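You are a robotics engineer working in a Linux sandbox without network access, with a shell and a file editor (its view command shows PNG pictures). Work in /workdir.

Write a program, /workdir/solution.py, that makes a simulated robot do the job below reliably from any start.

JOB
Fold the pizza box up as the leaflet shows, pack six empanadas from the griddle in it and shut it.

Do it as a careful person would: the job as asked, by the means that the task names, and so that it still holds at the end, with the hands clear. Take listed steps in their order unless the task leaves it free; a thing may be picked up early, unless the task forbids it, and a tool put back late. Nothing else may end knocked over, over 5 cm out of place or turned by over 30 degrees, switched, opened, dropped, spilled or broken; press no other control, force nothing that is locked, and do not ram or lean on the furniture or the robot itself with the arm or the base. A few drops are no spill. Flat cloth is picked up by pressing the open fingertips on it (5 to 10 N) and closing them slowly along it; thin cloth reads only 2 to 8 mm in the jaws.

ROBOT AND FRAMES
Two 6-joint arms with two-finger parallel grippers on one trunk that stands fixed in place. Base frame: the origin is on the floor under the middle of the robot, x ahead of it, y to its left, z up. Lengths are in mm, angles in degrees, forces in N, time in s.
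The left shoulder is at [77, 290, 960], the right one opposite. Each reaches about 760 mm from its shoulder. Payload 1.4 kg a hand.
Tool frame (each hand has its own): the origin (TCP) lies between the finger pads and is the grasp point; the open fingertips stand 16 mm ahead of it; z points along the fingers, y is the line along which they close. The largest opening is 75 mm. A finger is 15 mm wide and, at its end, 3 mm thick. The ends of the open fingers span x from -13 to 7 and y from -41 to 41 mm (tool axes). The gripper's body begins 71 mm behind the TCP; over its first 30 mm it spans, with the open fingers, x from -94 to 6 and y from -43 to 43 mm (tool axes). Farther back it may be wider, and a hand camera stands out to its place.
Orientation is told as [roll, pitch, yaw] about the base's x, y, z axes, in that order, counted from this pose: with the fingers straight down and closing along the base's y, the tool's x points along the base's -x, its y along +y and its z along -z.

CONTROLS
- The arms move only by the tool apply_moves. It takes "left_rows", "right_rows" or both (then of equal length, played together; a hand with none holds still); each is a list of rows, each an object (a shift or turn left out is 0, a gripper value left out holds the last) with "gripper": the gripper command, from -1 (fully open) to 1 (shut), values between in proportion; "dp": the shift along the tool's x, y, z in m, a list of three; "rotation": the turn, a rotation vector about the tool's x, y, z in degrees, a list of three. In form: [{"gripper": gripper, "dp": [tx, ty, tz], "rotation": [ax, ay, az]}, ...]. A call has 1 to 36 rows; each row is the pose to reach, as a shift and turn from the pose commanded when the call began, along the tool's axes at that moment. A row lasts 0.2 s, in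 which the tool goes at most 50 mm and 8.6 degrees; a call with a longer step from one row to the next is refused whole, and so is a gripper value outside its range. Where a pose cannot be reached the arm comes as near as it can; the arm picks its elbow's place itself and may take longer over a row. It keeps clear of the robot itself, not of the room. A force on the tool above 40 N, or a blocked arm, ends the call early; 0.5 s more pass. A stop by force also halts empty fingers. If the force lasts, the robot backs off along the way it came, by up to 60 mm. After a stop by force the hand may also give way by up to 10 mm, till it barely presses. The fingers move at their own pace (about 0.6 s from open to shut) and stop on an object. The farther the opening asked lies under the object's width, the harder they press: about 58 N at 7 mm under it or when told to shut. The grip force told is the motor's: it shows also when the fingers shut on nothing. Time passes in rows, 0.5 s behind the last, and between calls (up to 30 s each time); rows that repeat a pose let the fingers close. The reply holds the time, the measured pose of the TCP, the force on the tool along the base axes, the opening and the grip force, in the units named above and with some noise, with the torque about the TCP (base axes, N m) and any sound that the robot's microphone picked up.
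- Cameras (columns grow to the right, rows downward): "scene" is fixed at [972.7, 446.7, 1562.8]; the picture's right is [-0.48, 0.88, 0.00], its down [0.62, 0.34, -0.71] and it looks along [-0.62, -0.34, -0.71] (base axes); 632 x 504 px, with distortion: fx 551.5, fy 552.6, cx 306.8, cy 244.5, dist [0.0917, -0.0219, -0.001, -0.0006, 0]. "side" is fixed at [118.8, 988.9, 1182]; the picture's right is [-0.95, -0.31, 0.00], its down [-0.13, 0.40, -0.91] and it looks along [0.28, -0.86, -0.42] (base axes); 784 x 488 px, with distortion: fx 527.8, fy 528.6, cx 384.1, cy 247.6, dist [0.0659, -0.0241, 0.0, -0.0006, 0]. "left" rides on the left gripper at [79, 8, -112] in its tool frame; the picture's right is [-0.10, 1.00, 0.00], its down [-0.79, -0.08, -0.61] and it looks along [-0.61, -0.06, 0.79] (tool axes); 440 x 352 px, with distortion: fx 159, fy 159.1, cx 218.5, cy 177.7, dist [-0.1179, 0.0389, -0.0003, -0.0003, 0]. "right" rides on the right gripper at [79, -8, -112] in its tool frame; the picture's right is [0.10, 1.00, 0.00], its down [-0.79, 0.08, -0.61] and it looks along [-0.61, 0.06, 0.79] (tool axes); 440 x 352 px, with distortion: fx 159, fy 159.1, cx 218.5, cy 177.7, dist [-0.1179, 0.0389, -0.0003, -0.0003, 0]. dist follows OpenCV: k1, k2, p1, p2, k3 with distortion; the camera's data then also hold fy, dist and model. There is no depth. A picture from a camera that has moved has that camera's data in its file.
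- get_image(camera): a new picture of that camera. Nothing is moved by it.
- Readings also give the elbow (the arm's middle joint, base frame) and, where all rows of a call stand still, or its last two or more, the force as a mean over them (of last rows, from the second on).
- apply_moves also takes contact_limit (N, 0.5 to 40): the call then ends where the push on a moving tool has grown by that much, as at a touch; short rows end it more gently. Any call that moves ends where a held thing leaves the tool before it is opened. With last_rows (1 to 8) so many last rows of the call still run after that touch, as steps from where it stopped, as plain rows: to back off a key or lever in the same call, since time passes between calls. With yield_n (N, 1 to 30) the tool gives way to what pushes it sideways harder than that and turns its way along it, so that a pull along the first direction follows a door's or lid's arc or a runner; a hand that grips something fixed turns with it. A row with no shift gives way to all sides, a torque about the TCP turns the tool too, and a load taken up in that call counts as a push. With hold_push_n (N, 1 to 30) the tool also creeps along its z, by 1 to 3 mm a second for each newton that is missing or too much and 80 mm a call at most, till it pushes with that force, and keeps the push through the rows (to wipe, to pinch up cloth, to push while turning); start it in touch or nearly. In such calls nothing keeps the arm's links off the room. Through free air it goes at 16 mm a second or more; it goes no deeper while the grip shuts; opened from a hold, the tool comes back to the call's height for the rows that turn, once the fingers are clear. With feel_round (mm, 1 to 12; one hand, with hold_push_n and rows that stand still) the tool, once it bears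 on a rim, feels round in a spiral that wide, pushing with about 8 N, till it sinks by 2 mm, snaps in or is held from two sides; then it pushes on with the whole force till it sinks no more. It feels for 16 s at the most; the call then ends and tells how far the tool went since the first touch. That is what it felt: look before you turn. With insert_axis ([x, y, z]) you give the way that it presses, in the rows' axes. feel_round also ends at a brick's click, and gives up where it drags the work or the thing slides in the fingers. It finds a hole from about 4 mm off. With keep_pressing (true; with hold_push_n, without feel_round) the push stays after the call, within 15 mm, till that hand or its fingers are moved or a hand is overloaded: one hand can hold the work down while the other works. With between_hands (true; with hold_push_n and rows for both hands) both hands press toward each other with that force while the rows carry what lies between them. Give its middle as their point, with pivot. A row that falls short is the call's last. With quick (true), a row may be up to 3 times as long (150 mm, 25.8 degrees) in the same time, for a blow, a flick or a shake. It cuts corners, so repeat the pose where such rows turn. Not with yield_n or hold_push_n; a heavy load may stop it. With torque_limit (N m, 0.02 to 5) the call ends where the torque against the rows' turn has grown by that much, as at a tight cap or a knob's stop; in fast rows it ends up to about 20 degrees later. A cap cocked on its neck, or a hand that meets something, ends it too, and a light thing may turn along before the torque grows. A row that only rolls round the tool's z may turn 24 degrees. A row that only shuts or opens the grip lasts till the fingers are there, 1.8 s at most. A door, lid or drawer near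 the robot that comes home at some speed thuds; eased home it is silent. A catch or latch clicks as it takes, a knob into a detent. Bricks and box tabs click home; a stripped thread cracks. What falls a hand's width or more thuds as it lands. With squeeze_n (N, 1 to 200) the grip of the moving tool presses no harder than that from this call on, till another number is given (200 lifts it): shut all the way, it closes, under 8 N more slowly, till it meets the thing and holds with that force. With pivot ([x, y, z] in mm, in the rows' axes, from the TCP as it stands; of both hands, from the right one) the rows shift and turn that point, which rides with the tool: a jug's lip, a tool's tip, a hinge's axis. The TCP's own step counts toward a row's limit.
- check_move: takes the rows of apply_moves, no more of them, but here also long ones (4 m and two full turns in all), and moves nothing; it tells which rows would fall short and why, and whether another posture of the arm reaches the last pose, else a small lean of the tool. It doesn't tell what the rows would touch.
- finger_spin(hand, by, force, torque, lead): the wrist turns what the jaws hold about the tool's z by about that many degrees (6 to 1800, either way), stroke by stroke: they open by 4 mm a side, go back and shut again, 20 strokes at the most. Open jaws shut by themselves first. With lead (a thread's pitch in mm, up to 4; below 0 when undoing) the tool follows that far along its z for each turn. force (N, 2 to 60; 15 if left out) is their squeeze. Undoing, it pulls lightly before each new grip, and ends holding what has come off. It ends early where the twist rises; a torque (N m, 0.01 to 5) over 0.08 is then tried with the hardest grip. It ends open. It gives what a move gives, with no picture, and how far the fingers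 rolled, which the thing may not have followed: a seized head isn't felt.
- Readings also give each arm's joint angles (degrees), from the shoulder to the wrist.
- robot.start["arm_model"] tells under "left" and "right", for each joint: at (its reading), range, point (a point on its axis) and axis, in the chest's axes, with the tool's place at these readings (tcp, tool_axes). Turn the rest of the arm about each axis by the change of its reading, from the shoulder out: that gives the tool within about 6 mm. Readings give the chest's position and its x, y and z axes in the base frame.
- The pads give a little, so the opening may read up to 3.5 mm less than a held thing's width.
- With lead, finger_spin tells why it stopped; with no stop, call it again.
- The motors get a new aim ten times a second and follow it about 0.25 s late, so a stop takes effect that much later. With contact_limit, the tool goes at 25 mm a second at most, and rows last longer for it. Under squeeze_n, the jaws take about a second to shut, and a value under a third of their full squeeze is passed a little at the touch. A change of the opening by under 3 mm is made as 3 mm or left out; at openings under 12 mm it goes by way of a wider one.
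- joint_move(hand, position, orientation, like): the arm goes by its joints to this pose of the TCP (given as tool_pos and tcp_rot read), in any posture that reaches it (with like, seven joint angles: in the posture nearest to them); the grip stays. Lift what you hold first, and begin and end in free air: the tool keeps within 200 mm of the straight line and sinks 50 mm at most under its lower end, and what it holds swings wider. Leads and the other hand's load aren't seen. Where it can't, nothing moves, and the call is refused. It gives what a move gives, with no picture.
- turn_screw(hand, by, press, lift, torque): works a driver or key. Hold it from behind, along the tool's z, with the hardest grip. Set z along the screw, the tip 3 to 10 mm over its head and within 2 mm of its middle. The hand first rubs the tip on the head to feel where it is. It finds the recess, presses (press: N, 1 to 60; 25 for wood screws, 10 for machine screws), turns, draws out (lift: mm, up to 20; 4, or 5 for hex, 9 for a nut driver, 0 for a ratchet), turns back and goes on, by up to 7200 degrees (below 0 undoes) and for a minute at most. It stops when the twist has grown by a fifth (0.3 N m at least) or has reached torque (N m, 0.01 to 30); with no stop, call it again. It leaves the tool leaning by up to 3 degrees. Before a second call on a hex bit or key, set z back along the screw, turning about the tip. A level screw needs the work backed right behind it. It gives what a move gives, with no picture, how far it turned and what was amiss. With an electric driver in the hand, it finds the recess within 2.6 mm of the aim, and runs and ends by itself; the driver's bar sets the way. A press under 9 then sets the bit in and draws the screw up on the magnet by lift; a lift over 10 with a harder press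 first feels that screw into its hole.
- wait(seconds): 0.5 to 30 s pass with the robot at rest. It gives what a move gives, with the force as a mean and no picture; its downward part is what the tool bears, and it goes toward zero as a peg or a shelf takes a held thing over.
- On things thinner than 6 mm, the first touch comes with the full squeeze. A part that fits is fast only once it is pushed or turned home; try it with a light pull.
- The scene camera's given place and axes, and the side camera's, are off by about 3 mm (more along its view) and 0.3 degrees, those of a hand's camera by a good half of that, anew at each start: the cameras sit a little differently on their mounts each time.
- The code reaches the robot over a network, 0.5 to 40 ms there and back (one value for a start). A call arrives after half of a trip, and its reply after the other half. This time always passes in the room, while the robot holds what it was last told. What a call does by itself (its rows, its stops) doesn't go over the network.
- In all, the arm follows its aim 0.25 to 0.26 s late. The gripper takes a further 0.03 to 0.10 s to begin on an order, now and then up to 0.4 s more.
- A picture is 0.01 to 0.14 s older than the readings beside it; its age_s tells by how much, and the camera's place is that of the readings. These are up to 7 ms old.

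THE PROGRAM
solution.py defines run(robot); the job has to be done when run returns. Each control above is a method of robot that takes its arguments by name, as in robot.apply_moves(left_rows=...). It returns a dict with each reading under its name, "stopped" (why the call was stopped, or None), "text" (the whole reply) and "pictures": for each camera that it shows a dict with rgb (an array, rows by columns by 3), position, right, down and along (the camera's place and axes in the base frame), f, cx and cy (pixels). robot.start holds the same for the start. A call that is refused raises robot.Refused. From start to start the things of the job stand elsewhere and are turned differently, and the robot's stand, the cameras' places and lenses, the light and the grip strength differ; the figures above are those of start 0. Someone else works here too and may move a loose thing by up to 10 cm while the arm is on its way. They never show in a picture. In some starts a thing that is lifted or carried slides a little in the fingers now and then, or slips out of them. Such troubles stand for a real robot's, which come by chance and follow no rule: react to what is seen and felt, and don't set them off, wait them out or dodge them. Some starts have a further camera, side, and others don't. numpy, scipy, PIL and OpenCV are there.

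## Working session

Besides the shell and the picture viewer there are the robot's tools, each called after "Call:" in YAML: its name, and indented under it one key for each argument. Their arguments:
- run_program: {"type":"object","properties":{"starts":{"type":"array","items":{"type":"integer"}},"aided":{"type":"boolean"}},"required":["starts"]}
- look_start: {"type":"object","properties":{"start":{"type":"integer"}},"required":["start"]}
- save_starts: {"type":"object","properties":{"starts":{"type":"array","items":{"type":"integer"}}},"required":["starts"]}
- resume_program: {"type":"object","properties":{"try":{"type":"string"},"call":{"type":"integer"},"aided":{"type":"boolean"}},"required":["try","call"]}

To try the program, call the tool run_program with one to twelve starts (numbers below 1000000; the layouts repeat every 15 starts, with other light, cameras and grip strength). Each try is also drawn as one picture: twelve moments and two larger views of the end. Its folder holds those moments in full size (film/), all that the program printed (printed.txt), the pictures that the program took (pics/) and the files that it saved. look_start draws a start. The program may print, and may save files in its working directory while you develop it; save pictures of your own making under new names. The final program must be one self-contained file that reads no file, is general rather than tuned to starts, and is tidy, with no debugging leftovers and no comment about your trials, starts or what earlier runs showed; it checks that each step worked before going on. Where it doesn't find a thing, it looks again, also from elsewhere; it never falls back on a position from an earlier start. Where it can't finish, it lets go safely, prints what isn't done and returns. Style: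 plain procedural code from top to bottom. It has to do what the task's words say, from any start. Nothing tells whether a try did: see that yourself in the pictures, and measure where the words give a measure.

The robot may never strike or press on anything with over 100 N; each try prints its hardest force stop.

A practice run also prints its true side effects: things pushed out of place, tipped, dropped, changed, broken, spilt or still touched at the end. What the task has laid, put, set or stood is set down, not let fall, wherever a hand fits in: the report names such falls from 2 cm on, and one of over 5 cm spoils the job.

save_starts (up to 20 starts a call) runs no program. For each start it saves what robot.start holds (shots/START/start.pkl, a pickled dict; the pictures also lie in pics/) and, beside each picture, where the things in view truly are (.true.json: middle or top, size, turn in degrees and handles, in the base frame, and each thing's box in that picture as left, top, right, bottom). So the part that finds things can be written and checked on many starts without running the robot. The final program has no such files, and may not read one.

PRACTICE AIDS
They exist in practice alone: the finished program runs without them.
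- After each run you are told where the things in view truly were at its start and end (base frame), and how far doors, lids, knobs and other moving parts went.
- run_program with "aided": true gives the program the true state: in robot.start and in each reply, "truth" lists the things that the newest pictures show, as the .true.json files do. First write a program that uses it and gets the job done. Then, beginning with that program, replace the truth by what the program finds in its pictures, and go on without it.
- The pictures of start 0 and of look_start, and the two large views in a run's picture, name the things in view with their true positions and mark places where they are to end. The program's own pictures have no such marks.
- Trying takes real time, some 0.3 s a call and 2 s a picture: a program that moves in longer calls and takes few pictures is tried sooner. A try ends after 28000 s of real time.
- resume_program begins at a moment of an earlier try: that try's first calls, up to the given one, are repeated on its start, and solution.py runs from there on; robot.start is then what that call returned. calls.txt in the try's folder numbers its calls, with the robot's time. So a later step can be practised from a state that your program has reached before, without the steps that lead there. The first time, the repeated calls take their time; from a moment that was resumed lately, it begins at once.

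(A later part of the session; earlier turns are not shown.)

```bash
cd /workdir; cat dev/front.py dev/model.py dev/clear.py dev/cal6.py dev/pnp.py
```

```text
from fold import *
def outside(P0,R,org,axes,ext,mh):
    for s in np.arange(-25,70,1.):
        q=(P0+s*mh+FING@R.T-org)@axes.T
        if not((q[:,0]>ext[0])&(q[:,0]<ext[1])&(q[:,1]>ext[2])&(q[:,1]<ext[3])&(q[:,2]<1.5)).any(): break
    return P0+s*mh
def ear2(h,su,sv,R,top=135,r=38,zt=26):
    nm=('right' if su>0 else 'left'); sg=angle(nm+' side'); name=nm+(' back ear' if sv>0 else ' front ear'); plog('=====',name,sg)
    e=np.array([su*cos(sg),0,sin(sg)]); n=np.array([-su*sin(sg),0,cos(sg)]); v=np.array([0,sv,0.]); H=np.array([su*101.5,sv*98.2,1.5])
    m=lambda t: sin(t)*v-cos(t)*n
    def T(t,gap=0):
        b=cos(t)*v+sin(t)*n; mh=m(t)*[1,1,0]; mh/=np.linalg.norm(mh)
        return outside(H+zt*e+r*b,R,H,np.array([e,b,m(t)]),(0,51,0,61),mh)+gap*mh
    t0=angle(name)
    mv(h,(T(t0,12)+[0,0,65],R,0),squeeze_n=200); mv(h,(T(t0,12),R,0),tag='in')
    ts=np.linspace(t0,top,15); way=[(T(t),R,0,0,None,-m(t)*(0.5+t/100)) for t in ts]
    mv(h,*way[:8],tag='half'); mv(h,*way[8:],tag="top"); wait(3)
    mv(h,*[(T(t,2),R,0) for t in(120,100,80)],(T(65,8),R,0),(T(65,8)+[0,0,65],R,0)); snap(h); wait(.5,'rest'); setbox()
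def place(h,x,y,yaw,at=(0,20),D=8):
    at=np.array([*at,3.])
    for i in range(3):
        d=(np.array([x,y,740])-B['c'])@B['R']; a=yaw-np.degrees(np.arctan2(B['R'][1,0],B['R'][0,0])); plog('place',d,a)
        if np.linalg.norm(d)<8 and abs(a)<3: break
        R=ori(0); e=d+rz(a)@at; n=(e-at)/np.linalg.norm(e-at)
        mv(h,(at+[0,0,80],R,75),(at+[0,0,10],R,75),(at,R,75,0,None,D*Z),step=20)
        mv(h,(at,R,75,0,None,D*Z+.5*D*n),(e,ori(a),75,0,None,D*Z+.5*D*n),step=8)
        p=tipnow(h,0); mv(h,(p,ori(a),75,0,None,D*Z),(p+[0,0,80],ori(a),75),step=15); snap(h); wait(.5,'placed'); setbox()
def leanR(h,tip,t,psi):
    d=B['c']+B['R']@np.array(tip,float)-[60,-300*SG[h],0]; az=np.degrees(np.arctan2(d[1],d[0])-np.arctan2(B['R'][1,0],B['R'][0,0])); return rz(az)@ry(-t)@rz(psi-az)@R0
def hold2(h,uv,t,psi,F=20,w=0):
    R=leanR(h,[*uv,3],t,psi); z=3+6*abs(R[2,0])+(w/2+1)*abs(R[2,1]); HOLD[h]=(uv,R,z,w)
    mv(h,([*uv,90],R,w),squeeze_n=200); mv(h,([*uv,z+12],R,w),([*uv,z],R,w,0,None,F*Z),step=15,tag='held')
def letgo2(h,up=90):
    uv,R,z,w=HOLD.pop(h); mv(h,([*uv,z],R,w),([*uv,up],R,w),step=20)
def crack5(f,D=18,Fi=4,sq=13,top=36,turn=3,a=16,t0=None,stage=99,dw=0):
    h,O,o,L=f.h,f.O,f.o,f.L; t0=angle(f.name) if t0 is None else t0; plog('--- crack5',f.name,D,Fi,sq,top,turn,a,t0)
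    x0=L*cos(t0); w=min(75,a+x0+7); r0=-np.degrees(3/w); P=f.P(x0+7-w,3)
    mv(h,(P+[0,0,67],O(0),w,-o),squeeze_n=sq)
    mv(h,(P+[0,0,10],O(r0),w,-o),(P,O(r0),w,-o,None,3*Z,3*Z),step=12,tag='land')
    P=tipnow(h,-o)
    mv(h,(P,O(r0),w,-o,None,D*Z,3*Z-2*f.d),(P,O(r0),w-7,-o,1,D*Z,3*Z-Fi*f.d),tag='close')
    w=S['r'][h+'_gripper_width']; P=tipnow(h,-o); a=w-x0; way=[]
    for t in np.arange(turn,top+1,turn)*1.0:
        dx,dz=a+L*cos(max(t,t0)),L*sin(t)
        way.append((P,O(r0+np.degrees(np.arctan2(dz,dx))),np.hypot(dx,dz),-o,1,D*Z,-Fi*f.d))
    for i in range(0,len(way),stage):
        mv(h,*way[i:i+stage],turn=8.5,tag='crack')
        if stage<99: snap(h); wait(.5,'')
    R=way[-1][1]; dw and wait(dw,"dwell")
    mv(h,(P,R,75,-o,None,5*Z),(P-8*f.d+[0,0,6],O(15),75,-o),(P-8*f.d+[0,0,67],O(0),75,-o),turn=8); snap(h); wait(.5,'rest'); setbox()
FL['IW']=Flap('left',(-22,-156),180,'inner wall',53.5,flip=-1)
LAG={}
def track(h,ws,tag=None,gain=.8,cap=9,reset=False,**kw):
    "move through waypoints (tip,R,w,f[,g]) adding the joint lag seen so far"
    if reset or h not in LAG: LAG[h]=np.zeros(6)
    way=[]
    for w in ws:
        a,A,g=W(h,*w); q=ik(h,a,A); way.append((*fk(h,q+LAG[h]),g))
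    r=play({h:way},quiet=True,**kw); brief([h],tag); chk(r)
    d=LAG[h]+gain*(q-ik(h,*pose(r,h))); LAG[h]=d*min(1,cap/max(abs(d).max(),1e-6))
def FP(x,z,u): return np.array([u,-101.5+x,z])
def plough(u=-10,lam=35,p=-15):
    h='right'; R=ori(0,lam,p); z0=1.7+6*sin(-p)*cos(lam); plog('--- plough')
    mv(h,(FP(-120,70,u),R,75,-1)); mv(h,(FP(-120,12,u),R,75,-1),(FP(-120,z0,u),R,75,-1,None,3*Z),step=12,tag='land')
    mv(h,(FP(-104,z0,u),R,75,-1,None,3*Z+[0,5,0]),step=5,tag='push'); snap(h)
    mv(h,(FP(-90,18,u),R,75,-1,None,[0,5,1]),step=6,tag='up1'); snap(h)
    mv(h,(FP(-66,40,u),R,75,-1,None,[0,4,1]),(FP(-42,56,u),R,75,-1,None,[0,3,1]),step=10,tag='up2'); snap(h)
    mv(h,(FP(-90,30,u),R,75,-1),(FP(-135,40,u),R,75,-1),(FP(-150,80,u),R,75,-1),step=20); snap(h); wait(.5,'rest')
def chain(t1,phi,r):
    a=np.array([-cos(t1),sin(t1)])*51.2+[0,1.5]; b=a+6.6*np.array([-cos(t1+phi/2),sin(t1+phi/2)])
    t=t1+phi; return b+r*np.array([-cos(t),sin(t)])-1.5*np.array([sin(t),cos(t)])
def roll(u=-10,p=-25):
    h='right'; plog('--- roll'); O=lambda l: ori(0,l,p)
    mv(h,(FP(-135,60,u),O(45),0,1),squeeze_n=30); mv(h,(FP(-125,18,u),O(45),0,1),(FP(-85,20,u),O(45),0,1),tag='in',step=15)
    track(h,[(FP(-55,50,u),O(50),0,1)],'a',reset=True,step=10)
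    track(h,[(FP(-25,75,u),O(55),25,1)],'b',step=10); snap(h)
    track(h,[(FP(0,82,u),O(55),45,1)],'c',step=10); snap(h)
    for phi,r,zl in((45,32,40),(65,31,38),(85,30,36),(105,30,32),(125,30,28),(145,30,24),(160,30,22)):
        U=chain(90,phi,r); d=U-[-2,zl]; track(h,[(FP(*U,u),O(np.degrees(np.arctan2(d[1],d[0]))),np.linalg.norm(d),1)],'phi%d'%phi,step=8,turn=5); snap(h)
    snap('side'); mark('roll')
    track(h,[(FP(8,20,u),O(0),10,1,1)]*5,'shut',squeeze_n=60); snap(h); snap('side')
    track(h,[(FP(20,20,u),O(0),40,1)]*3,'open'); mv(h,(FP(20,100,u),O(0),40,1)); snap(h); snap('side'); wait(.5,'rest')
def push(t1,phi,r,k=5.):
    U=chain(t1,phi,r); Hm=np.array([-cos(t1),sin(t1)])*53+[0,1.5]; M=lambda t,t0: k*max(0,min(t-t0,.424*t+7))
    A=np.array([[U[1]-1.5,-U[0]],[U[1]-Hm[1],Hm[0]-U[0]]]); F=np.linalg.solve(A,[M(t1,15)*(1+.15*(t1>70)),M(phi/2,5)])
    return U,np.array([0,*F])
def roll(u=-10,p=-32,r=33):
    h='right'; plog('--- roll'); O=lambda l: ori(0,l,p)
    mv(h,(FP(-130,60,u),O(45),0,1),squeeze_n=60); mv(h,(FP(-120,24,u),O(45),0,1),(FP(*chain(16,12,r),u)+[0,-8,0],O(45),0,1),tag='in',step=15)
    def way(t1,phi,l,w):
        U,F=push(t1,phi,r)
        if np.linalg.norm(F)>7: F*=7/np.linalg.norm(F)
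        return (FP(*U,u)+[0,-1.5,1.5+4*sin(-p)*(t1+phi>120)],O(l),w,1,None,F)
    mv(h,way(25,22,45,0),way(35,32,45,0),way(48,42,45,0),tag='a',step=8); snap(h)
    mv(h,way(60,52,45,20),way(70,62,40,40),tag='b',step=8); snap(h)
    mv(h,way(78,75,35,52),tag='c',step=6); snap(h)
    mv(h,way(84,90,28,52),tag='d',step=6); snap(h)
    mv(h,way(88,105,22,48),tag='e',step=6); snap(h); snap('side'); mark('roll')
    for phi,l,D,Fv in((120,15,7,2),(135,10,8,3),(150,5,7,3),(165,0,5,3)):
        U=chain(90,phi,r); w=(U[0]+2)/cos(l)
        mv(h,(FP(*U,u),O(l),w,1,None,D*Z,[0,Fv,0]),tag='phi%d'%phi,step=4,turn=3); snap(h)
    snap('side')
    mv(h,*[(FP(8,20,u),O(0),10,1,1,3*Z,[0,2,0])]*5,tag='shut'); snap(h); snap('side')
    mv(h,*[(FP(20,20,u),O(0),40,1)]*3,tag='open'); mv(h,(FP(20,100,u),O(0),40,1)); snap(h); snap('side'); wait(.5,'rest')
def plough(u=-10,lam=35,p=-15,top=120):
    h='right'; R=ori(0,lam,p); z0=1.7+6*sin(-p)*cos(lam); plog('--- plough')
    def T(f):
        if f<55: s=np.interp(f,[5,55],[6,22]); return FP(-51.2-57*cos(f)+s*sin(lam),max(z0,57*sin(f)-s*cos(lam)+2),u)
        return FP(-51.2-35*cos(f)-3*sin(f),2+35*sin(f)-2*cos(f),u)
    mv(h,(FP(-120,70,u),R,75,-1)); mv(h,(FP(-120,12,u),R,75,-1),(FP(-120,z0,u),R,75,-1,None,3*Z),step=12,tag='land')
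    mv(h,(T(5),R,75,-1,None,3*Z+[0,5,0]),step=5,tag='push')
    mv(h,*[(T(f),R,75,-1,None,[0,6,0]) for f in(12,20,28)],step=6,tag='28'); snap(h)
    mv(h,*[(T(f),R,75,-1,None,[0,4,-1]) for f in(37,46,55)],step=6,tag='55'); snap(h)
    mv(h,*[(T(f),R,75,-1,None,[0,3,-1.5]) for f in(66,78,90)],step=8,tag='90'); snap(h)
    mv(h,*[(T(f),R,75,-1,None,[0,2.5,-3]) for f in np.linspace(100,top,3)],step=8,tag='top'); snap(h)
    mv(h,(T(90),R,75,-1),(T(60),R,75,-1),(FP(-105,35,u),R,75,-1),(FP(-125,80,u),R,75,-1),step=20); snap(h); wait(.5,'rest')
def roll(u=-10,p=-32,r=28):
    h='right'; plog('--- roll'); O=lambda l: ori(0,l,p)
    def C(t1,f):
        t=t1+f; return np.array([-cos(t1),sin(t1)])*51.2+[0,1.5]+(r+6.6)*np.array([-cos(t),sin(t)])-4*np.array([sin(t),cos(t)])
    mv(h,(FP(-110,70,u),O(45),0,1),squeeze_n=60); mv(h,(FP(-100,32,u),O(45),0,1),(FP(*C(0,55),u),O(45),0,1),tag='in',step=15)
    def way(t1,f,l,w,F=2.5): return (FP(*C(t1,f),u),O(l),w,1,None,F*np.array([0,cos(t1),-sin(t1)]))
    mv(h,way(5,70,45,0,1),way(12,80,45,0),way(30,85,45,0),tag='a',step=8); snap(h)
    mv(h,way(45,85,42,15),way(60,85,38,30),tag='b',step=8); snap(h)
    mv(h,way(75,88,32,46),tag='c',step=6); snap(h)
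    mv(h,way(87,95,25,44,3),tag='d',step=6); snap(h); snap('side'); mark('roll')
    for phi,l,D,Fv in((110,20,5,0),(125,15,7,1),(140,10,8,2),(155,5,7,2),(168,0,5,2)):
        U=chain(90,phi,r); w=(U[0]+2)/cos(l)
        mv(h,(FP(*U,u),O(l),w,1,None,D*Z,[0,Fv,0]),tag='phi%d'%phi,step=4,turn=3); snap(h)
    snap('side')
    mv(h,*[(FP(8,20,u),O(0),10,1,1,3*Z,[0,1,0])]*5,tag='shut'); snap(h); snap('side')
    mv(h,*[(FP(20,20,u),O(0),40,1)]*3,tag='open'); mv(h,(FP(20,100,u),O(0),40,1)); snap(h); snap('side'); wait(.5,'rest')
def plough(u=-15,lam=35,p=-15,p2=-30,top=108):
    h='right'; R=ori(0,lam,p); z0=1.7+6*sin(-p)*cos(lam); plog('--- plough'); R2=ori(0,lam,p2)
    def T(f,s): return FP(-55-53*cos(f)+s*sin(lam),max(z0,53*sin(f)-s*cos(lam)+2),u)
    mv(h,(FP(-120,70,u),R,75,-1),squeeze_n=40); mv(h,(FP(-120,12,u),R,75,-1),(FP(-120,z0,u),R,75,-1,None,3*Z),step=12,tag='land')
    mv(h,(T(5,6),R,75,-1,None,3*Z+[0,5,0]),step=5,tag='push')
    mv(h,*[(T(f,s),R,75,-1,None,[0,6,0]) for f,s in((14,9),(23,13),(32,17))],step=6,tag='32'); snap(h)
    mv(h,(T(40,20),R2,30,-1,None,[0,4,-1]),step=6,turn=4,tag='40'); snap(h)
    mv(h,(T(45,21),R2,12,-1,None,[0,3,-2]),(T(50,22),R2,7,-1,None,[0,2,-3]),*[(T(55,22),R2,3,-1,1,[0,2,-3])]*4,step=6,tag='shut'); snap(h)
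    d=tipnow(h,0)-FP(-57,1.5,u); r=np.linalg.norm(d[1:]); plog('r',r)
    way=[(FP(-57-r*cos(f),1.5+r*sin(f),u),ori(0,90-f,p2),3,0,1,4*Z) for f in np.linspace(55,top,9)]
    mv(h,*way[:6],tag='mid'); mv(h,*way[6:],*way[-1:]*5,tag='top'); snap(h)
    mv(h,*way[::-1],tag='back'); a=way[0]
    mv(h,*[(a[0],a[1],40,0)]*2,(a[0]+[0,-30,45],a[1],40,0),(FP(-125,90,u),R,40,0),step=20); snap(h); wait(.5,'rest')
def track(h,ws,tag=None,gain=.8,cap=11,reset=False,**kw):
    if reset or h not in LAG: LAG[h]=np.zeros(6)
    way=[]
    for w in ws:
        a,A,g=W(h,*w); q=ik(h,*W(h,*w[:5])[:2]); d=ik(h,a,A)-q+LAG[h]; d*=min(1,cap/max(abs(d).max(),1e-6)); way.append((*fk(h,q+d),g))
    r=play({h:way},quiet=True,**kw); e=tipnow(h,w[3])-w[0]; brief([h],tag and tag+' e%s lag%s'%(e.round().astype(int),d.round().astype(int))); chk(r)
    LAG[h]=np.clip(LAG[h]+gain*(q-ik(h,*pose(r,h))),-cap,cap); return e
def roll(u=-10,p=-32,r=27,F=5):
    h='right'; plog('--- roll'); O=lambda l: ori(0,l,p)
    def C(t1,f):
        t=t1+f; return np.array([-cos(t1),sin(t1)])*57.5+[0,1.5]+r*np.array([-cos(t),sin(t)])-4*np.array([sin(t),cos(t)])
    mv(h,(FP(-110,70,u),O(45),0,1),squeeze_n=60); mv(h,(FP(-100,30,u),O(45),0,1),(FP(*C(3,48),u),O(45),0,1),tag='in',step=15)
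    def way(t1,f,l,w,F=F): return (FP(*C(t1,f),u),O(l),w,1,None,F*np.array([0,cos(t1),-sin(t1)]))
    track(h,[way(10,70,45,0,3)],'10',reset=True,step=6)
    for a in((20,80,45,0),(32,85,45,0),(44,85,42,10),(56,85,38,22),(68,88,34,36),(78,92,30,42),(86,98,25,42)):
        track(h,[way(*a)],'%d'%a[0],step=6); snap(h)
    snap('side'); mark('roll')
    for phi,l,D,Fv in((112,20,6,0),(126,15,7,1),(140,10,8,2),(154,5,7,3),(168,0,5,3)):
        U=chain(90,phi,r); w=(U[0]+2)/cos(l)
        track(h,[(FP(*U,u),O(l),w,1,None,D*Z,[0,Fv,0])],tag='phi%d'%phi,step=4,turn=3); snap(h)
    snap('side')
    mv(h,*[(FP(8,24,u),O(0),10,1,1,3*Z,[0,1,0])]*5,tag='shut'); snap(h); snap('side')
    mv(h,*[(FP(20,20,u),O(0),40,1)]*3,tag='open'); mv(h,(FP(20,100,u),O(0),40,1)); snap(h); snap('side'); wait(.5,'rest')
def plough(u=-15,lam=35,p=-15,p2=-30,top=110):
    h='right'; R=ori(0,lam,p); z0=1.7+6*sin(-p)*cos(lam); plog('--- plough'); R2=ori(0,lam,p2)
    def T(f,s): return FP(-55-53*cos(f)+s*sin(lam),max(z0,53*sin(f)-s*cos(lam)+2),u)
    mv(h,(FP(-120,70,u),R,75,-1),squeeze_n=40); mv(h,(FP(-120,12,u),R,75,-1),(FP(-120,z0,u),R,75,-1,None,3*Z),step=12,tag='land')
    mv(h,(T(5,6),R,75,-1,None,3*Z+[0,5,0]),step=5,tag='push')
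    mv(h,*[(T(f,s),R,75,-1,None,[0,6,0]) for f,s in((14,9),(23,13),(32,17))],step=6,tag='32')
    mv(h,(T(40,20),R2,30,-1,None,[0,4,-1]),step=6,turn=4,tag='40')
    mv(h,(T(45,21),R2,12,-1,None,[0,3,-2]),(T(50,22),R2,7,-1,None,[0,2,-3]),*[(T(55,22),R2,3,-1,1,[0,2,-3])]*4,step=6,tag='shut'); snap(h)
    d=tipnow(h,0)-FP(-57,6,u); r=np.linalg.norm(d[1:]); plog('r',r)
    P=lambda t1,f,F: (FP(-56.5*cos(t1)-r*cos(f),4+56.5*sin(t1)+r*sin(f),u),ori(0,90-f,p2),3,0,1,F)
    way=[P(0,f,4*Z) for f in np.linspace(55,top,9)]
    mv(h,*way[:6],tag='mid'); mv(h,*way[6:],*way[-1:]*5,tag='top'); snap(h)
    mv(h,*[P(t,f,5*np.array([0,sin(t),cos(t)])*min(1,t/20)) for t,f in((8,100),(16,97),(24,95),(32,95),(40,95),(48,97))],tag='lift'); snap(h)
    a=P(22,75,None); mv(h,P(35,85,None),a,tag='back')
    mv(h,*[(a[0],a[1],40,0)]*2,(a[0]+[0,-15,50],a[1],40,0),(FP(-110,110,u),R,40,0),step=20); snap(h); wait(.5,'rest')
def raisewall(u=-10,p=-30,lam=45):
    h='right'; R=ori(0,lam,p); plog('--- raise'); t0=angle('front wall')
    def T(t): 
        if t<55: return FP(-53*cos(t)+14*sin(lam)-5,max(6,53*sin(t)-14*cos(lam)-2),u)
        return FP(-38*cos(t)-4.5*sin(t),1.5+38*sin(t)-4.5*cos(t),u)
    mv(h,(FP(-95,70,u),R,0),squeeze_n=60); mv(h,(FP(-75,8,u),R,0),(T(t0)+[0,-4,0],R,0),step=12,tag='in')
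    way=lambda t: (T(t),R,0,0,None,5.5*np.array([0,sin(t),cos(t)]))
    for i,t in enumerate((t0+10,45,60,72,82,90)): track(h,[way(t)],'t%d'%t,reset=i==0,step=5)
    snap(h); mv(h,(T(70),R,0),(T(50)+[0,-15,0],R,0),(FP(-75,50,u),R,0),step=12); snap(h); wait(.5,'rest')
def roll(u=-10,p=-32,r=27):
    h='right'; plog('--- roll'); O=lambda l: ori(0,l,p)
    def C(t1,f):
        t=t1+f; return np.array([-cos(t1),sin(t1)])*57.5+[0,1.5]+r*np.array([-cos(t),sin(t)])-4*np.array([sin(t),cos(t)])
    t0=angle('front wall'); f0=angle('wall top')+angle('inner wall')
    mv(h,(FP(*C(t0,f0)+[-20,5],u),O(45),0,1),squeeze_n=60); mv(h,(FP(*C(t0,f0),u),O(45),0,1),tag='in',step=8)
    def way(t1,f,l,w,F): return (FP(*C(t1,f),u),O(l),w,1,None,F*np.array([0,sin(t1+f-10),cos(t1+f-10)]))
    for i,a in enumerate(((56,64,45,15,2),(65,76,40,32,3.5),(73,88,34,44,5),(81,98,28,42,6),(88,106,24,39,7))):
        track(h,[way(*a)],'%d'%a[0],step=6,reset=i==0); snap(h)
    snap('side'); mark('roll')
    for phi,l,D,Fv in((118,18,7,1),(130,14,8,2),(142,10,8,3),(154,5,7,4),(168,0,5,4)):
        U=chain(90,phi,r); w=(U[0]+2)/cos(l)
        track(h,[(FP(*U,u),O(l),w,1,None,D*Z,[0,Fv,0])],tag='phi%d'%phi,step=4,turn=3); snap(h)
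    snap('side')
    mv(h,*[(FP(8,24,u),O(0),10,1,1,3*Z,[0,1,0])]*5,tag='shut'); snap(h); snap('side')
    mv(h,*[(FP(20,20,u),O(0),40,1)]*3,tag='open'); mv(h,(FP(20,100,u),O(0),40,1)); snap(h); snap('side'); wait(.5,'rest')
def bend(f,top=145,F=7,dw=9,r=36):
    h,O,o=f.h,f.O,f.o; plog('--- bend',f.name)
    T=lambda t: f.P(r*cos(t)+1.5*sin(t),1.5+r*sin(t)-1.5*cos(t)); N=lambda t: -f.d*sin(t)-Z*cos(t)
    mv(h,(f.P(36,75),O(0),40,o)); mv(h,(f.P(36,35),O(0),40,o),step=20)
    mv(h,*[(T(t),O(0),40,o,None,N(t)*F*min(1,(t-70)/50)) for t in np.linspace(85,top,9)],tag='bent')
    wait(dw,'dwell %d'%dw)
    mv(h,*[(T(t),O(0),40,o) for t in(130,110,90)],(f.P(20,r+5),O(0),40,o),(f.P(20,80),O(0),40,o),step=15); snap(h); wait(.5,'rest'); setbox()
import numpy as np
from scipy.spatial.transform import Rotation as Rot
def rect(a,b,c,d): return [(a,c),(b,c),(b,d),(a,d)]
# name: parent, pivot, axis, convex outline in the flat blank
PAN={'B':(None,(0,0),(1,0),rect(-101.5,101.5,-101.5,101.5)),
 'FW':('B',(0,-101.5),(-1,0),rect(-101.5,101.5,-152.7,-101.5)),
 'WT':('FW',(0,-152.7),(-1,0),rect(-99.5,99.5,-159.3,-152.7)),
 'IW':('WT',(0,-159.3),(-1,0),[(-96.5,-209.5),(96.5,-209.5),(99,-159.3),(-99,-159.3)]),
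 'BW':('B',(0,101.5),(1,0),rect(-101.5,101.5,101.5,154)),
 'LID':('BW',(0,154),(1,0),rect(-97.1,97.1,154,346)),
 'LF':('LID',(0,346),(1,0),[(-92,346),(92,346),(81,390.3),(-81,390.3)])}
for n,s in(('R',1),('L',-1)):
    m=lambda P:[(s*u,v) for u,v in P]
    PAN[n+'S']=('B',(s*101.5,0),(0,-s),m(rect(101.5,153.3,-98.2,98.2)))
    for e,t in(('F',-1),('B',1)):
        PAN[n+e+'E']=(n+'S',(s*128,t*98.2),(t,0),m([(u,t*v) for u,v in((104.5,98.2),(151.5,98.2),(151.5,138),(141.5,158.5),(104.5,158.5))]))
    PAN[n+'W']=('LID',(s*97.1,250),(0,-s),m([(97.1,157),(114,166),(125,178),(133,190),(141,207),(141,324),(97.1,342)]))
def frames(A):
    "each panel's (R,t): box point = R@flat point+t; flat points have z=0 at mid thickness"
    F={'B':(np.eye(3),np.array([0,0,1.5]))}
    for n,(par,pv,ax,_) in PAN.items():
        if par is None: continue
        Q=Rot.from_rotvec(np.array([*ax,0.])*np.radians(A.get(n,0))).as_matrix(); p=np.array([*pv,0.]); R,t=F[par]
        F[n]=(R@Q,t+R@(p-Q@p))
    return F
EDG={}
for n,v in PAN.items():
    P=np.array(v[3],float); d=np.roll(P,-1,0)-P; N=np.c_[d[:,1],-d[:,0]]/np.linalg.norm(d,axis=1)[:,None]
    N*=np.sign(((P-P.mean(0))*N).sum(1))[:,None]; EDG[n]=(N,(N*P).sum(1))
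def dist(P,F,n):
    R,t=F[n]; q=(P-t)@R; N,c=EDG[n]; a=(q[:,:2]@N.T-c).max(1); b=abs(q[:,2])-1.5
    return np.hypot(np.maximum(a,0),np.maximum(b,0))+np.minimum(np.maximum(a,b),0)
def hand(w):
    "surface points in the tool frame, from the middle of the fingertips"
    P=[]
    for s in np.arange(0,88,2.):
        x0=np.interp(s,[0,16,44,66],[-6,-20,-50,-94]); th=np.interp(s,[0,16,71],[3,7,22])
        for x in np.linspace(x0,6,max(3,int((6-x0)/5))):
            for f in(-1,1):
                for y in(0,th*np.interp(x,[-20,0],[.6,1])): P.append([x,f*min(w/2+y,max(43,w/2+3+s*.25)),-s])
    for x in np.linspace(-94,6,11):
        for y in np.linspace(-43,43,9):
            for z in(-87,-102,-117): P.append([x,y,z])
    for d in np.array(np.meshgrid(*[[-22,0,22]]*3)).reshape(3,-1).T: P.append(np.array([79,0,-128])+d)
    return np.array(P)
def near(tip,R,w,A,skip=(),f=0):
    P=np.array(tip)+(hand(w)-[0,f*w/2,0])@R.T; F=frames(A)
    return min((dist(P,F,n).min(),n) for n in PAN if n not in skip)
from base import *
import re
from scipy.optimize import least_squares
HP=np.array([[-80,30,-75],[-80,-30,-75],[-5,30,-80],[-5,-30,-80],[-44,0,-120],[-44,0,-166],[79,0,-112],[30,0,-130],[-10,0,-10],[-35,0,-45.]]); HI_=[0,0,0,0,1,1,2,3,4,4]
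def balls(h,p,R):
    p,R,sh,el,wr,W,A,Bm=fk(h,ik(h,p,R),True)
    return np.r_[p+HP@R.T,[W+70*Bm[:,0],W+35*Bm[:,0],wr],[wr+(el-wr)*s for s in(.2,.4,.6,.8,1)]]
KIND=np.array(HI_+[5,5,6]+[7]*5)
RAD=np.array([25,45,25,12,25,40,45,40.])
def gap(a,b,r=RAD): r=r[KIND]; return (np.linalg.norm(a[...,:,None,:]-b[...,None,:,:],axis=-1)-r[:,None]-r).min((-1,-2))
def shelf(P,r=RAD,y=(155,855,790)):
    d=np.stack([P[...,0]-y[0],P[...,2]-y[1],y[2]-P[...,2],abs(P[...,1])-440],-1)
    return (np.linalg.norm(np.maximum(d,0),axis=-1)+np.minimum(d.max(-1),0)-r[KIND]).min(-1)
if __name__=='__main__':
    O=pickle.load(open('../runs/035_start6/chk.pkl','rb')); A=[];Sh=[];SN=[]
    for W,t in O:
        m=[(int(k),w) for k,w in re.findall(r'\(row (\d+): ([^;]*);',t)]
        k,w=min(m) if m else (32,'')
        if k==1: continue
        mid=lambda h:balls(h,(W[h][k-2][0]+W[h][min(k-1,30)][0])/2,W[h][0][1])
        if len(W)==2:
            if 'other arm' in w: A.append([mid('left'),mid('right')])
        else: (Sh if 'body' in w else SN).append(mid('left'))
    A,Sh,SN=map(np.array,(A,Sh,SN))
    res=lambda z: np.r_[gap(A[:,0],A[:,1],z[:8]),shelf(Sh,z[:8],z[8:]),np.minimum(shelf(SN,z[:8],z[8:]),0),(z-np.r_[RAD,155,855,790])*.1]
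    z=least_squares(res,np.r_[RAD,155,855,790],loss='soft_l1',f_scale=4).x
    print(z.round(),np.percentile(gap(A[:,0],A[:,1],z[:8]),[2,16,50,84,98]),np.percentile(shelf(Sh,z[:8],z[8:]),[2,16,50,84,98]))
from base import *
from scipy.optimize import least_squares
def grav(h,q):
    p,R,sh,el,wr,W,A,B=fk(h,q,True); ms=[((sh+el)/2,1.3),((el+wr)/2,1.0),((wr+W)/2,0.8),(W+R@[0,0,70],0.9)]
    return np.array([sum(np.cross(c-o,[0,0,-m*9.81e-3])@ax for c,m in ms[k:]) for o,ax,k in((sh,A[:,1],0),(el,A[:,1],1),(wr,A[:,1],2),(W,B[:,0]*SG[h],3))])
def model(h,pt,Rt,x):
    q=ik(h,pt,Rt); q2=q+x[:6]; q2[1:5]+=grav(h,q)*x[6:10]
    p,R=fk(h,q2); p=p+R@x[10:13]; R=R@Rot.from_rotvec(x[13:16],degrees=True).as_matrix()
    Q=Rot.from_rotvec(x[19:22],degrees=True).as_matrix(); return Q@(p-[400,150,743])+[400,150,743]+x[16:19],Q@R
def fitmodel(D,h):
    dd=[d for d in D if d['h']==h]
    def res(x):
        o=[]
        for d in dd:
            p,R=model(h,d['pt'],d['Rt'],x); o.append(np.r_[p-d['ph'],4*Rot.from_matrix(R@d['Rh'].T).as_rotvec(degrees=True)])
        return np.r_[np.ravel(o),x*0.2]
    return least_squares(res,np.zeros(22)).x
if __name__=='__main__':
    D=pickle.load(open('../runs/003_start6/cal.pkl','rb'))
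    pickle.dump({h:fitmodel(D,h) for h in('left','right')},open('x6.pkl','wb'))
else:
    X=pickle.load(open('/workdir/dev/x6.pkl','rb'))
    def true(h,r=None): return model(h,*pose(r or S['r'],h),X[h])
    def reading(h,p,R):
        a,A=np.array(p,float),R
        for _ in range(3):
            b,B=model(h,a,A,X[h]); a=a+p-b; A=R@B.T@A
        return a,A
import numpy as np,cv2,pickle,sys
from base import *
from geo import project,boxpose
from scipy.optimize import least_squares
HALF=[(0,390.3),(81,390.3),(92,348),(98.5,348),(98.5,341),(141,324),(141,207),(133,190),(125,178),(114,166),(104,159.5),(104.5,158.5),(141.5,158.5),(151.5,138),(151.5,99),(153.3,98),(153.3,-98),(151.5,-99),(151.5,-138),(141.5,-158.5),(104.5,-158.5),(101.5,-153),(99.5,-154),(96.5,-209.5),(73,-209.5),(72,-212.5),(40,-212.5),(39,-209.5),(0,-209.5)]
POLY=np.array(HALF+[(-u,v) for u,v in HALF[-2:0:-1]],float)
def samples(step=5):
    P=[];N=[];I=[]
    for i,(a,b) in enumerate(zip(POLY,np.roll(POLY,-1,0))):
        L=np.linalg.norm(b-a)
        if L<12: continue
        t=(b-a)/L
        for s in np.linspace(3,L-3,int(L/step)): P.append(a+t*s);N.append([-t[1],t[0]]);I.append(i)
    return np.array(P),np.array(N),np.array(I)
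SP,SN,SI=samples()
def camRT(c): return np.array(c['position']),np.c_[c['right'],c['down'],c['along']]
def withRT(c,p,R): d=dict(c);d.update(position=p,right=R[:,0],down=R[:,1],along=R[:,2]);return d
def fit(cam,c,yaw,ranges=(25,18,10,6,4,3,3),dbg=None):
    Rb=rz(np.degrees(yaw)); P=np.c_[SP,0*SI+0.]@Rb.T+[c[0],c[1],743]; Q=P+np.c_[SN,0*SI]@Rb.T; T=P+np.c_[SN[:,1],-SN[:,0],0*SI]@Rb.T
    im=cam['rgb'].astype(np.float32); p,R=camRT(cam); U,_,Vt=np.linalg.svd(R);R=U@Vt
    p0,Rs=p,R
    for rg in ranges:
        cc=withRT(cam,p,R); a=project(cc,P); t=project(cc,T)-a; t/=np.linalg.norm(t,axis=1)[:,None]; n=np.c_[-t[:,1],t[:,0]]; n*=np.sign(((project(cc,Q)-a)*n).sum(1))[:,None]
        s=np.arange(-rg-4,rg+4.01,0.5); g=(a[:,None]+n[:,None]*s[None,:,None]).astype(np.float32)
        pr=cv2.remap(im,g[...,0],g[...,1],cv2.INTER_LINEAR)
        B=pr[...,2]; wood=(pr[...,0]-B)/(pr[...,0]+10)
        gr=B[:,6:-10]-B[:,10:-6]
        ok=(wood[:,16:]>0.33)&(wood[:,:-16]<0.28)&(B[:,:-16]>70)
        sc=np.where(ok,gr,0); k=sc.argmax(1); i=np.arange(len(k)); v=(sc[i,k]>15)&(k>0)&(k<sc.shape[1]-1)&((P-p)@R[:,2]>20)&(a>2).all(1)&(a<np.array(im.shape[1::-1])-3).all(1)
        k=np.clip(k,1,sc.shape[1]-2); den=gr[i,k-1]-2*gr[i,k]+gr[i,k+1]
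        off=s[8:-8][k]+0.5*np.clip(0.5*(gr[i,k-1]-gr[i,k+1])/np.where(abs(den)<1e-6,1,den),-1,1)
        m=(a+n*off[:,None])[v]; nn=n[v]
        def res(x):
            c2=withRT(cam,p0+x[:3],Rot.from_rotvec(x[3:6]/100).as_matrix()@Rs)
            return np.r_[((project(c2,P[v])-m)*nn).sum(1)+x[6],x[:3]/20*rg/6,x[3:6]/10*rg/6,x[6]*3]
        x0=np.r_[p-p0,Rot.from_matrix(R@Rs.T).as_rotvec()*100,0]
        o=least_squares(res,x0,loss='cauchy',f_scale=max(0.4,rg/8)); p=p0+o.x[:3];R=Rot.from_rotvec(o.x[3:6]/100).as_matrix()@Rs
    e=o.fun[:-7]; cov=np.linalg.inv(o.jac.T@o.jac)*0.3**2
    if dbg is not None:
        d=cv2.resize(cam['rgb'][...,::-1],None,fx=2,fy=2); 
        for q in project(withRT(cam,p,R),P[(P-p)@R[:,2]>20]): cv2.circle(d,tuple(np.clip(q*2+1,-9,2000).astype(int)),1,(0,0,255),-1)
        for q in m: cv2.circle(d,tuple((q*2+1).astype(int)),1,(255,0,0),-1)
        dbg.append(d)
    return p,R,v.sum(),np.median(abs(e)),cov,o.x[6],(SI[v],e)
def handpose(l,p,R):
    pc,Rc=camRT(l['pic']); pt,Rt=pose(l['r'],l['cam']); U,_,Vt=np.linalg.svd(Rc);Rc=U@Vt
    D=R@Rc.T; return p+D@(pt-pc),D@Rt
if __name__=='__main__':
    L=pickle.load(open(sys.argv[1]+'/log.pkl','rb')); out=[];dbg=[]
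    c,yaw=boxpose([t for l in L for t in l['truth']])
    for l in L:
        if l['tag']!='cal': continue
        h=l['cam'];p,R,n,e,cov,b,_=fit(l['pic'],c,yaw,dbg=dbg); pt,Rt=pose(l['r'],h); ph,Rh=handpose(l,p,R)
        q=joints(l['r'],h); qt=ik(h,ph,Rh)
        print(h[0],n,'%.2f %.2f'%(e,b),np.sqrt(np.diag(cov))[:3].max().round(1),'dp',ph-pt,'dr',np.degrees(Rot.from_matrix(Rh@Rt.T).as_rotvec()),'q',q.round(0),'dq',qt-q if qt is not None else None)
        out.append(dict(h=h,q=q,pt=pt,Rt=Rt,ph=ph,Rh=Rh,n=n,e=e,cov=cov,cmd=l['cmd'][h],F=l['r'][h+'_wrist_force']))
    pickle.dump(out,open(sys.argv[1]+'/cal.pkl','wb'))
    from mont import mont
    mont(dbg[::4],4,0.5,'/workdir/dev/out/a.png')
```

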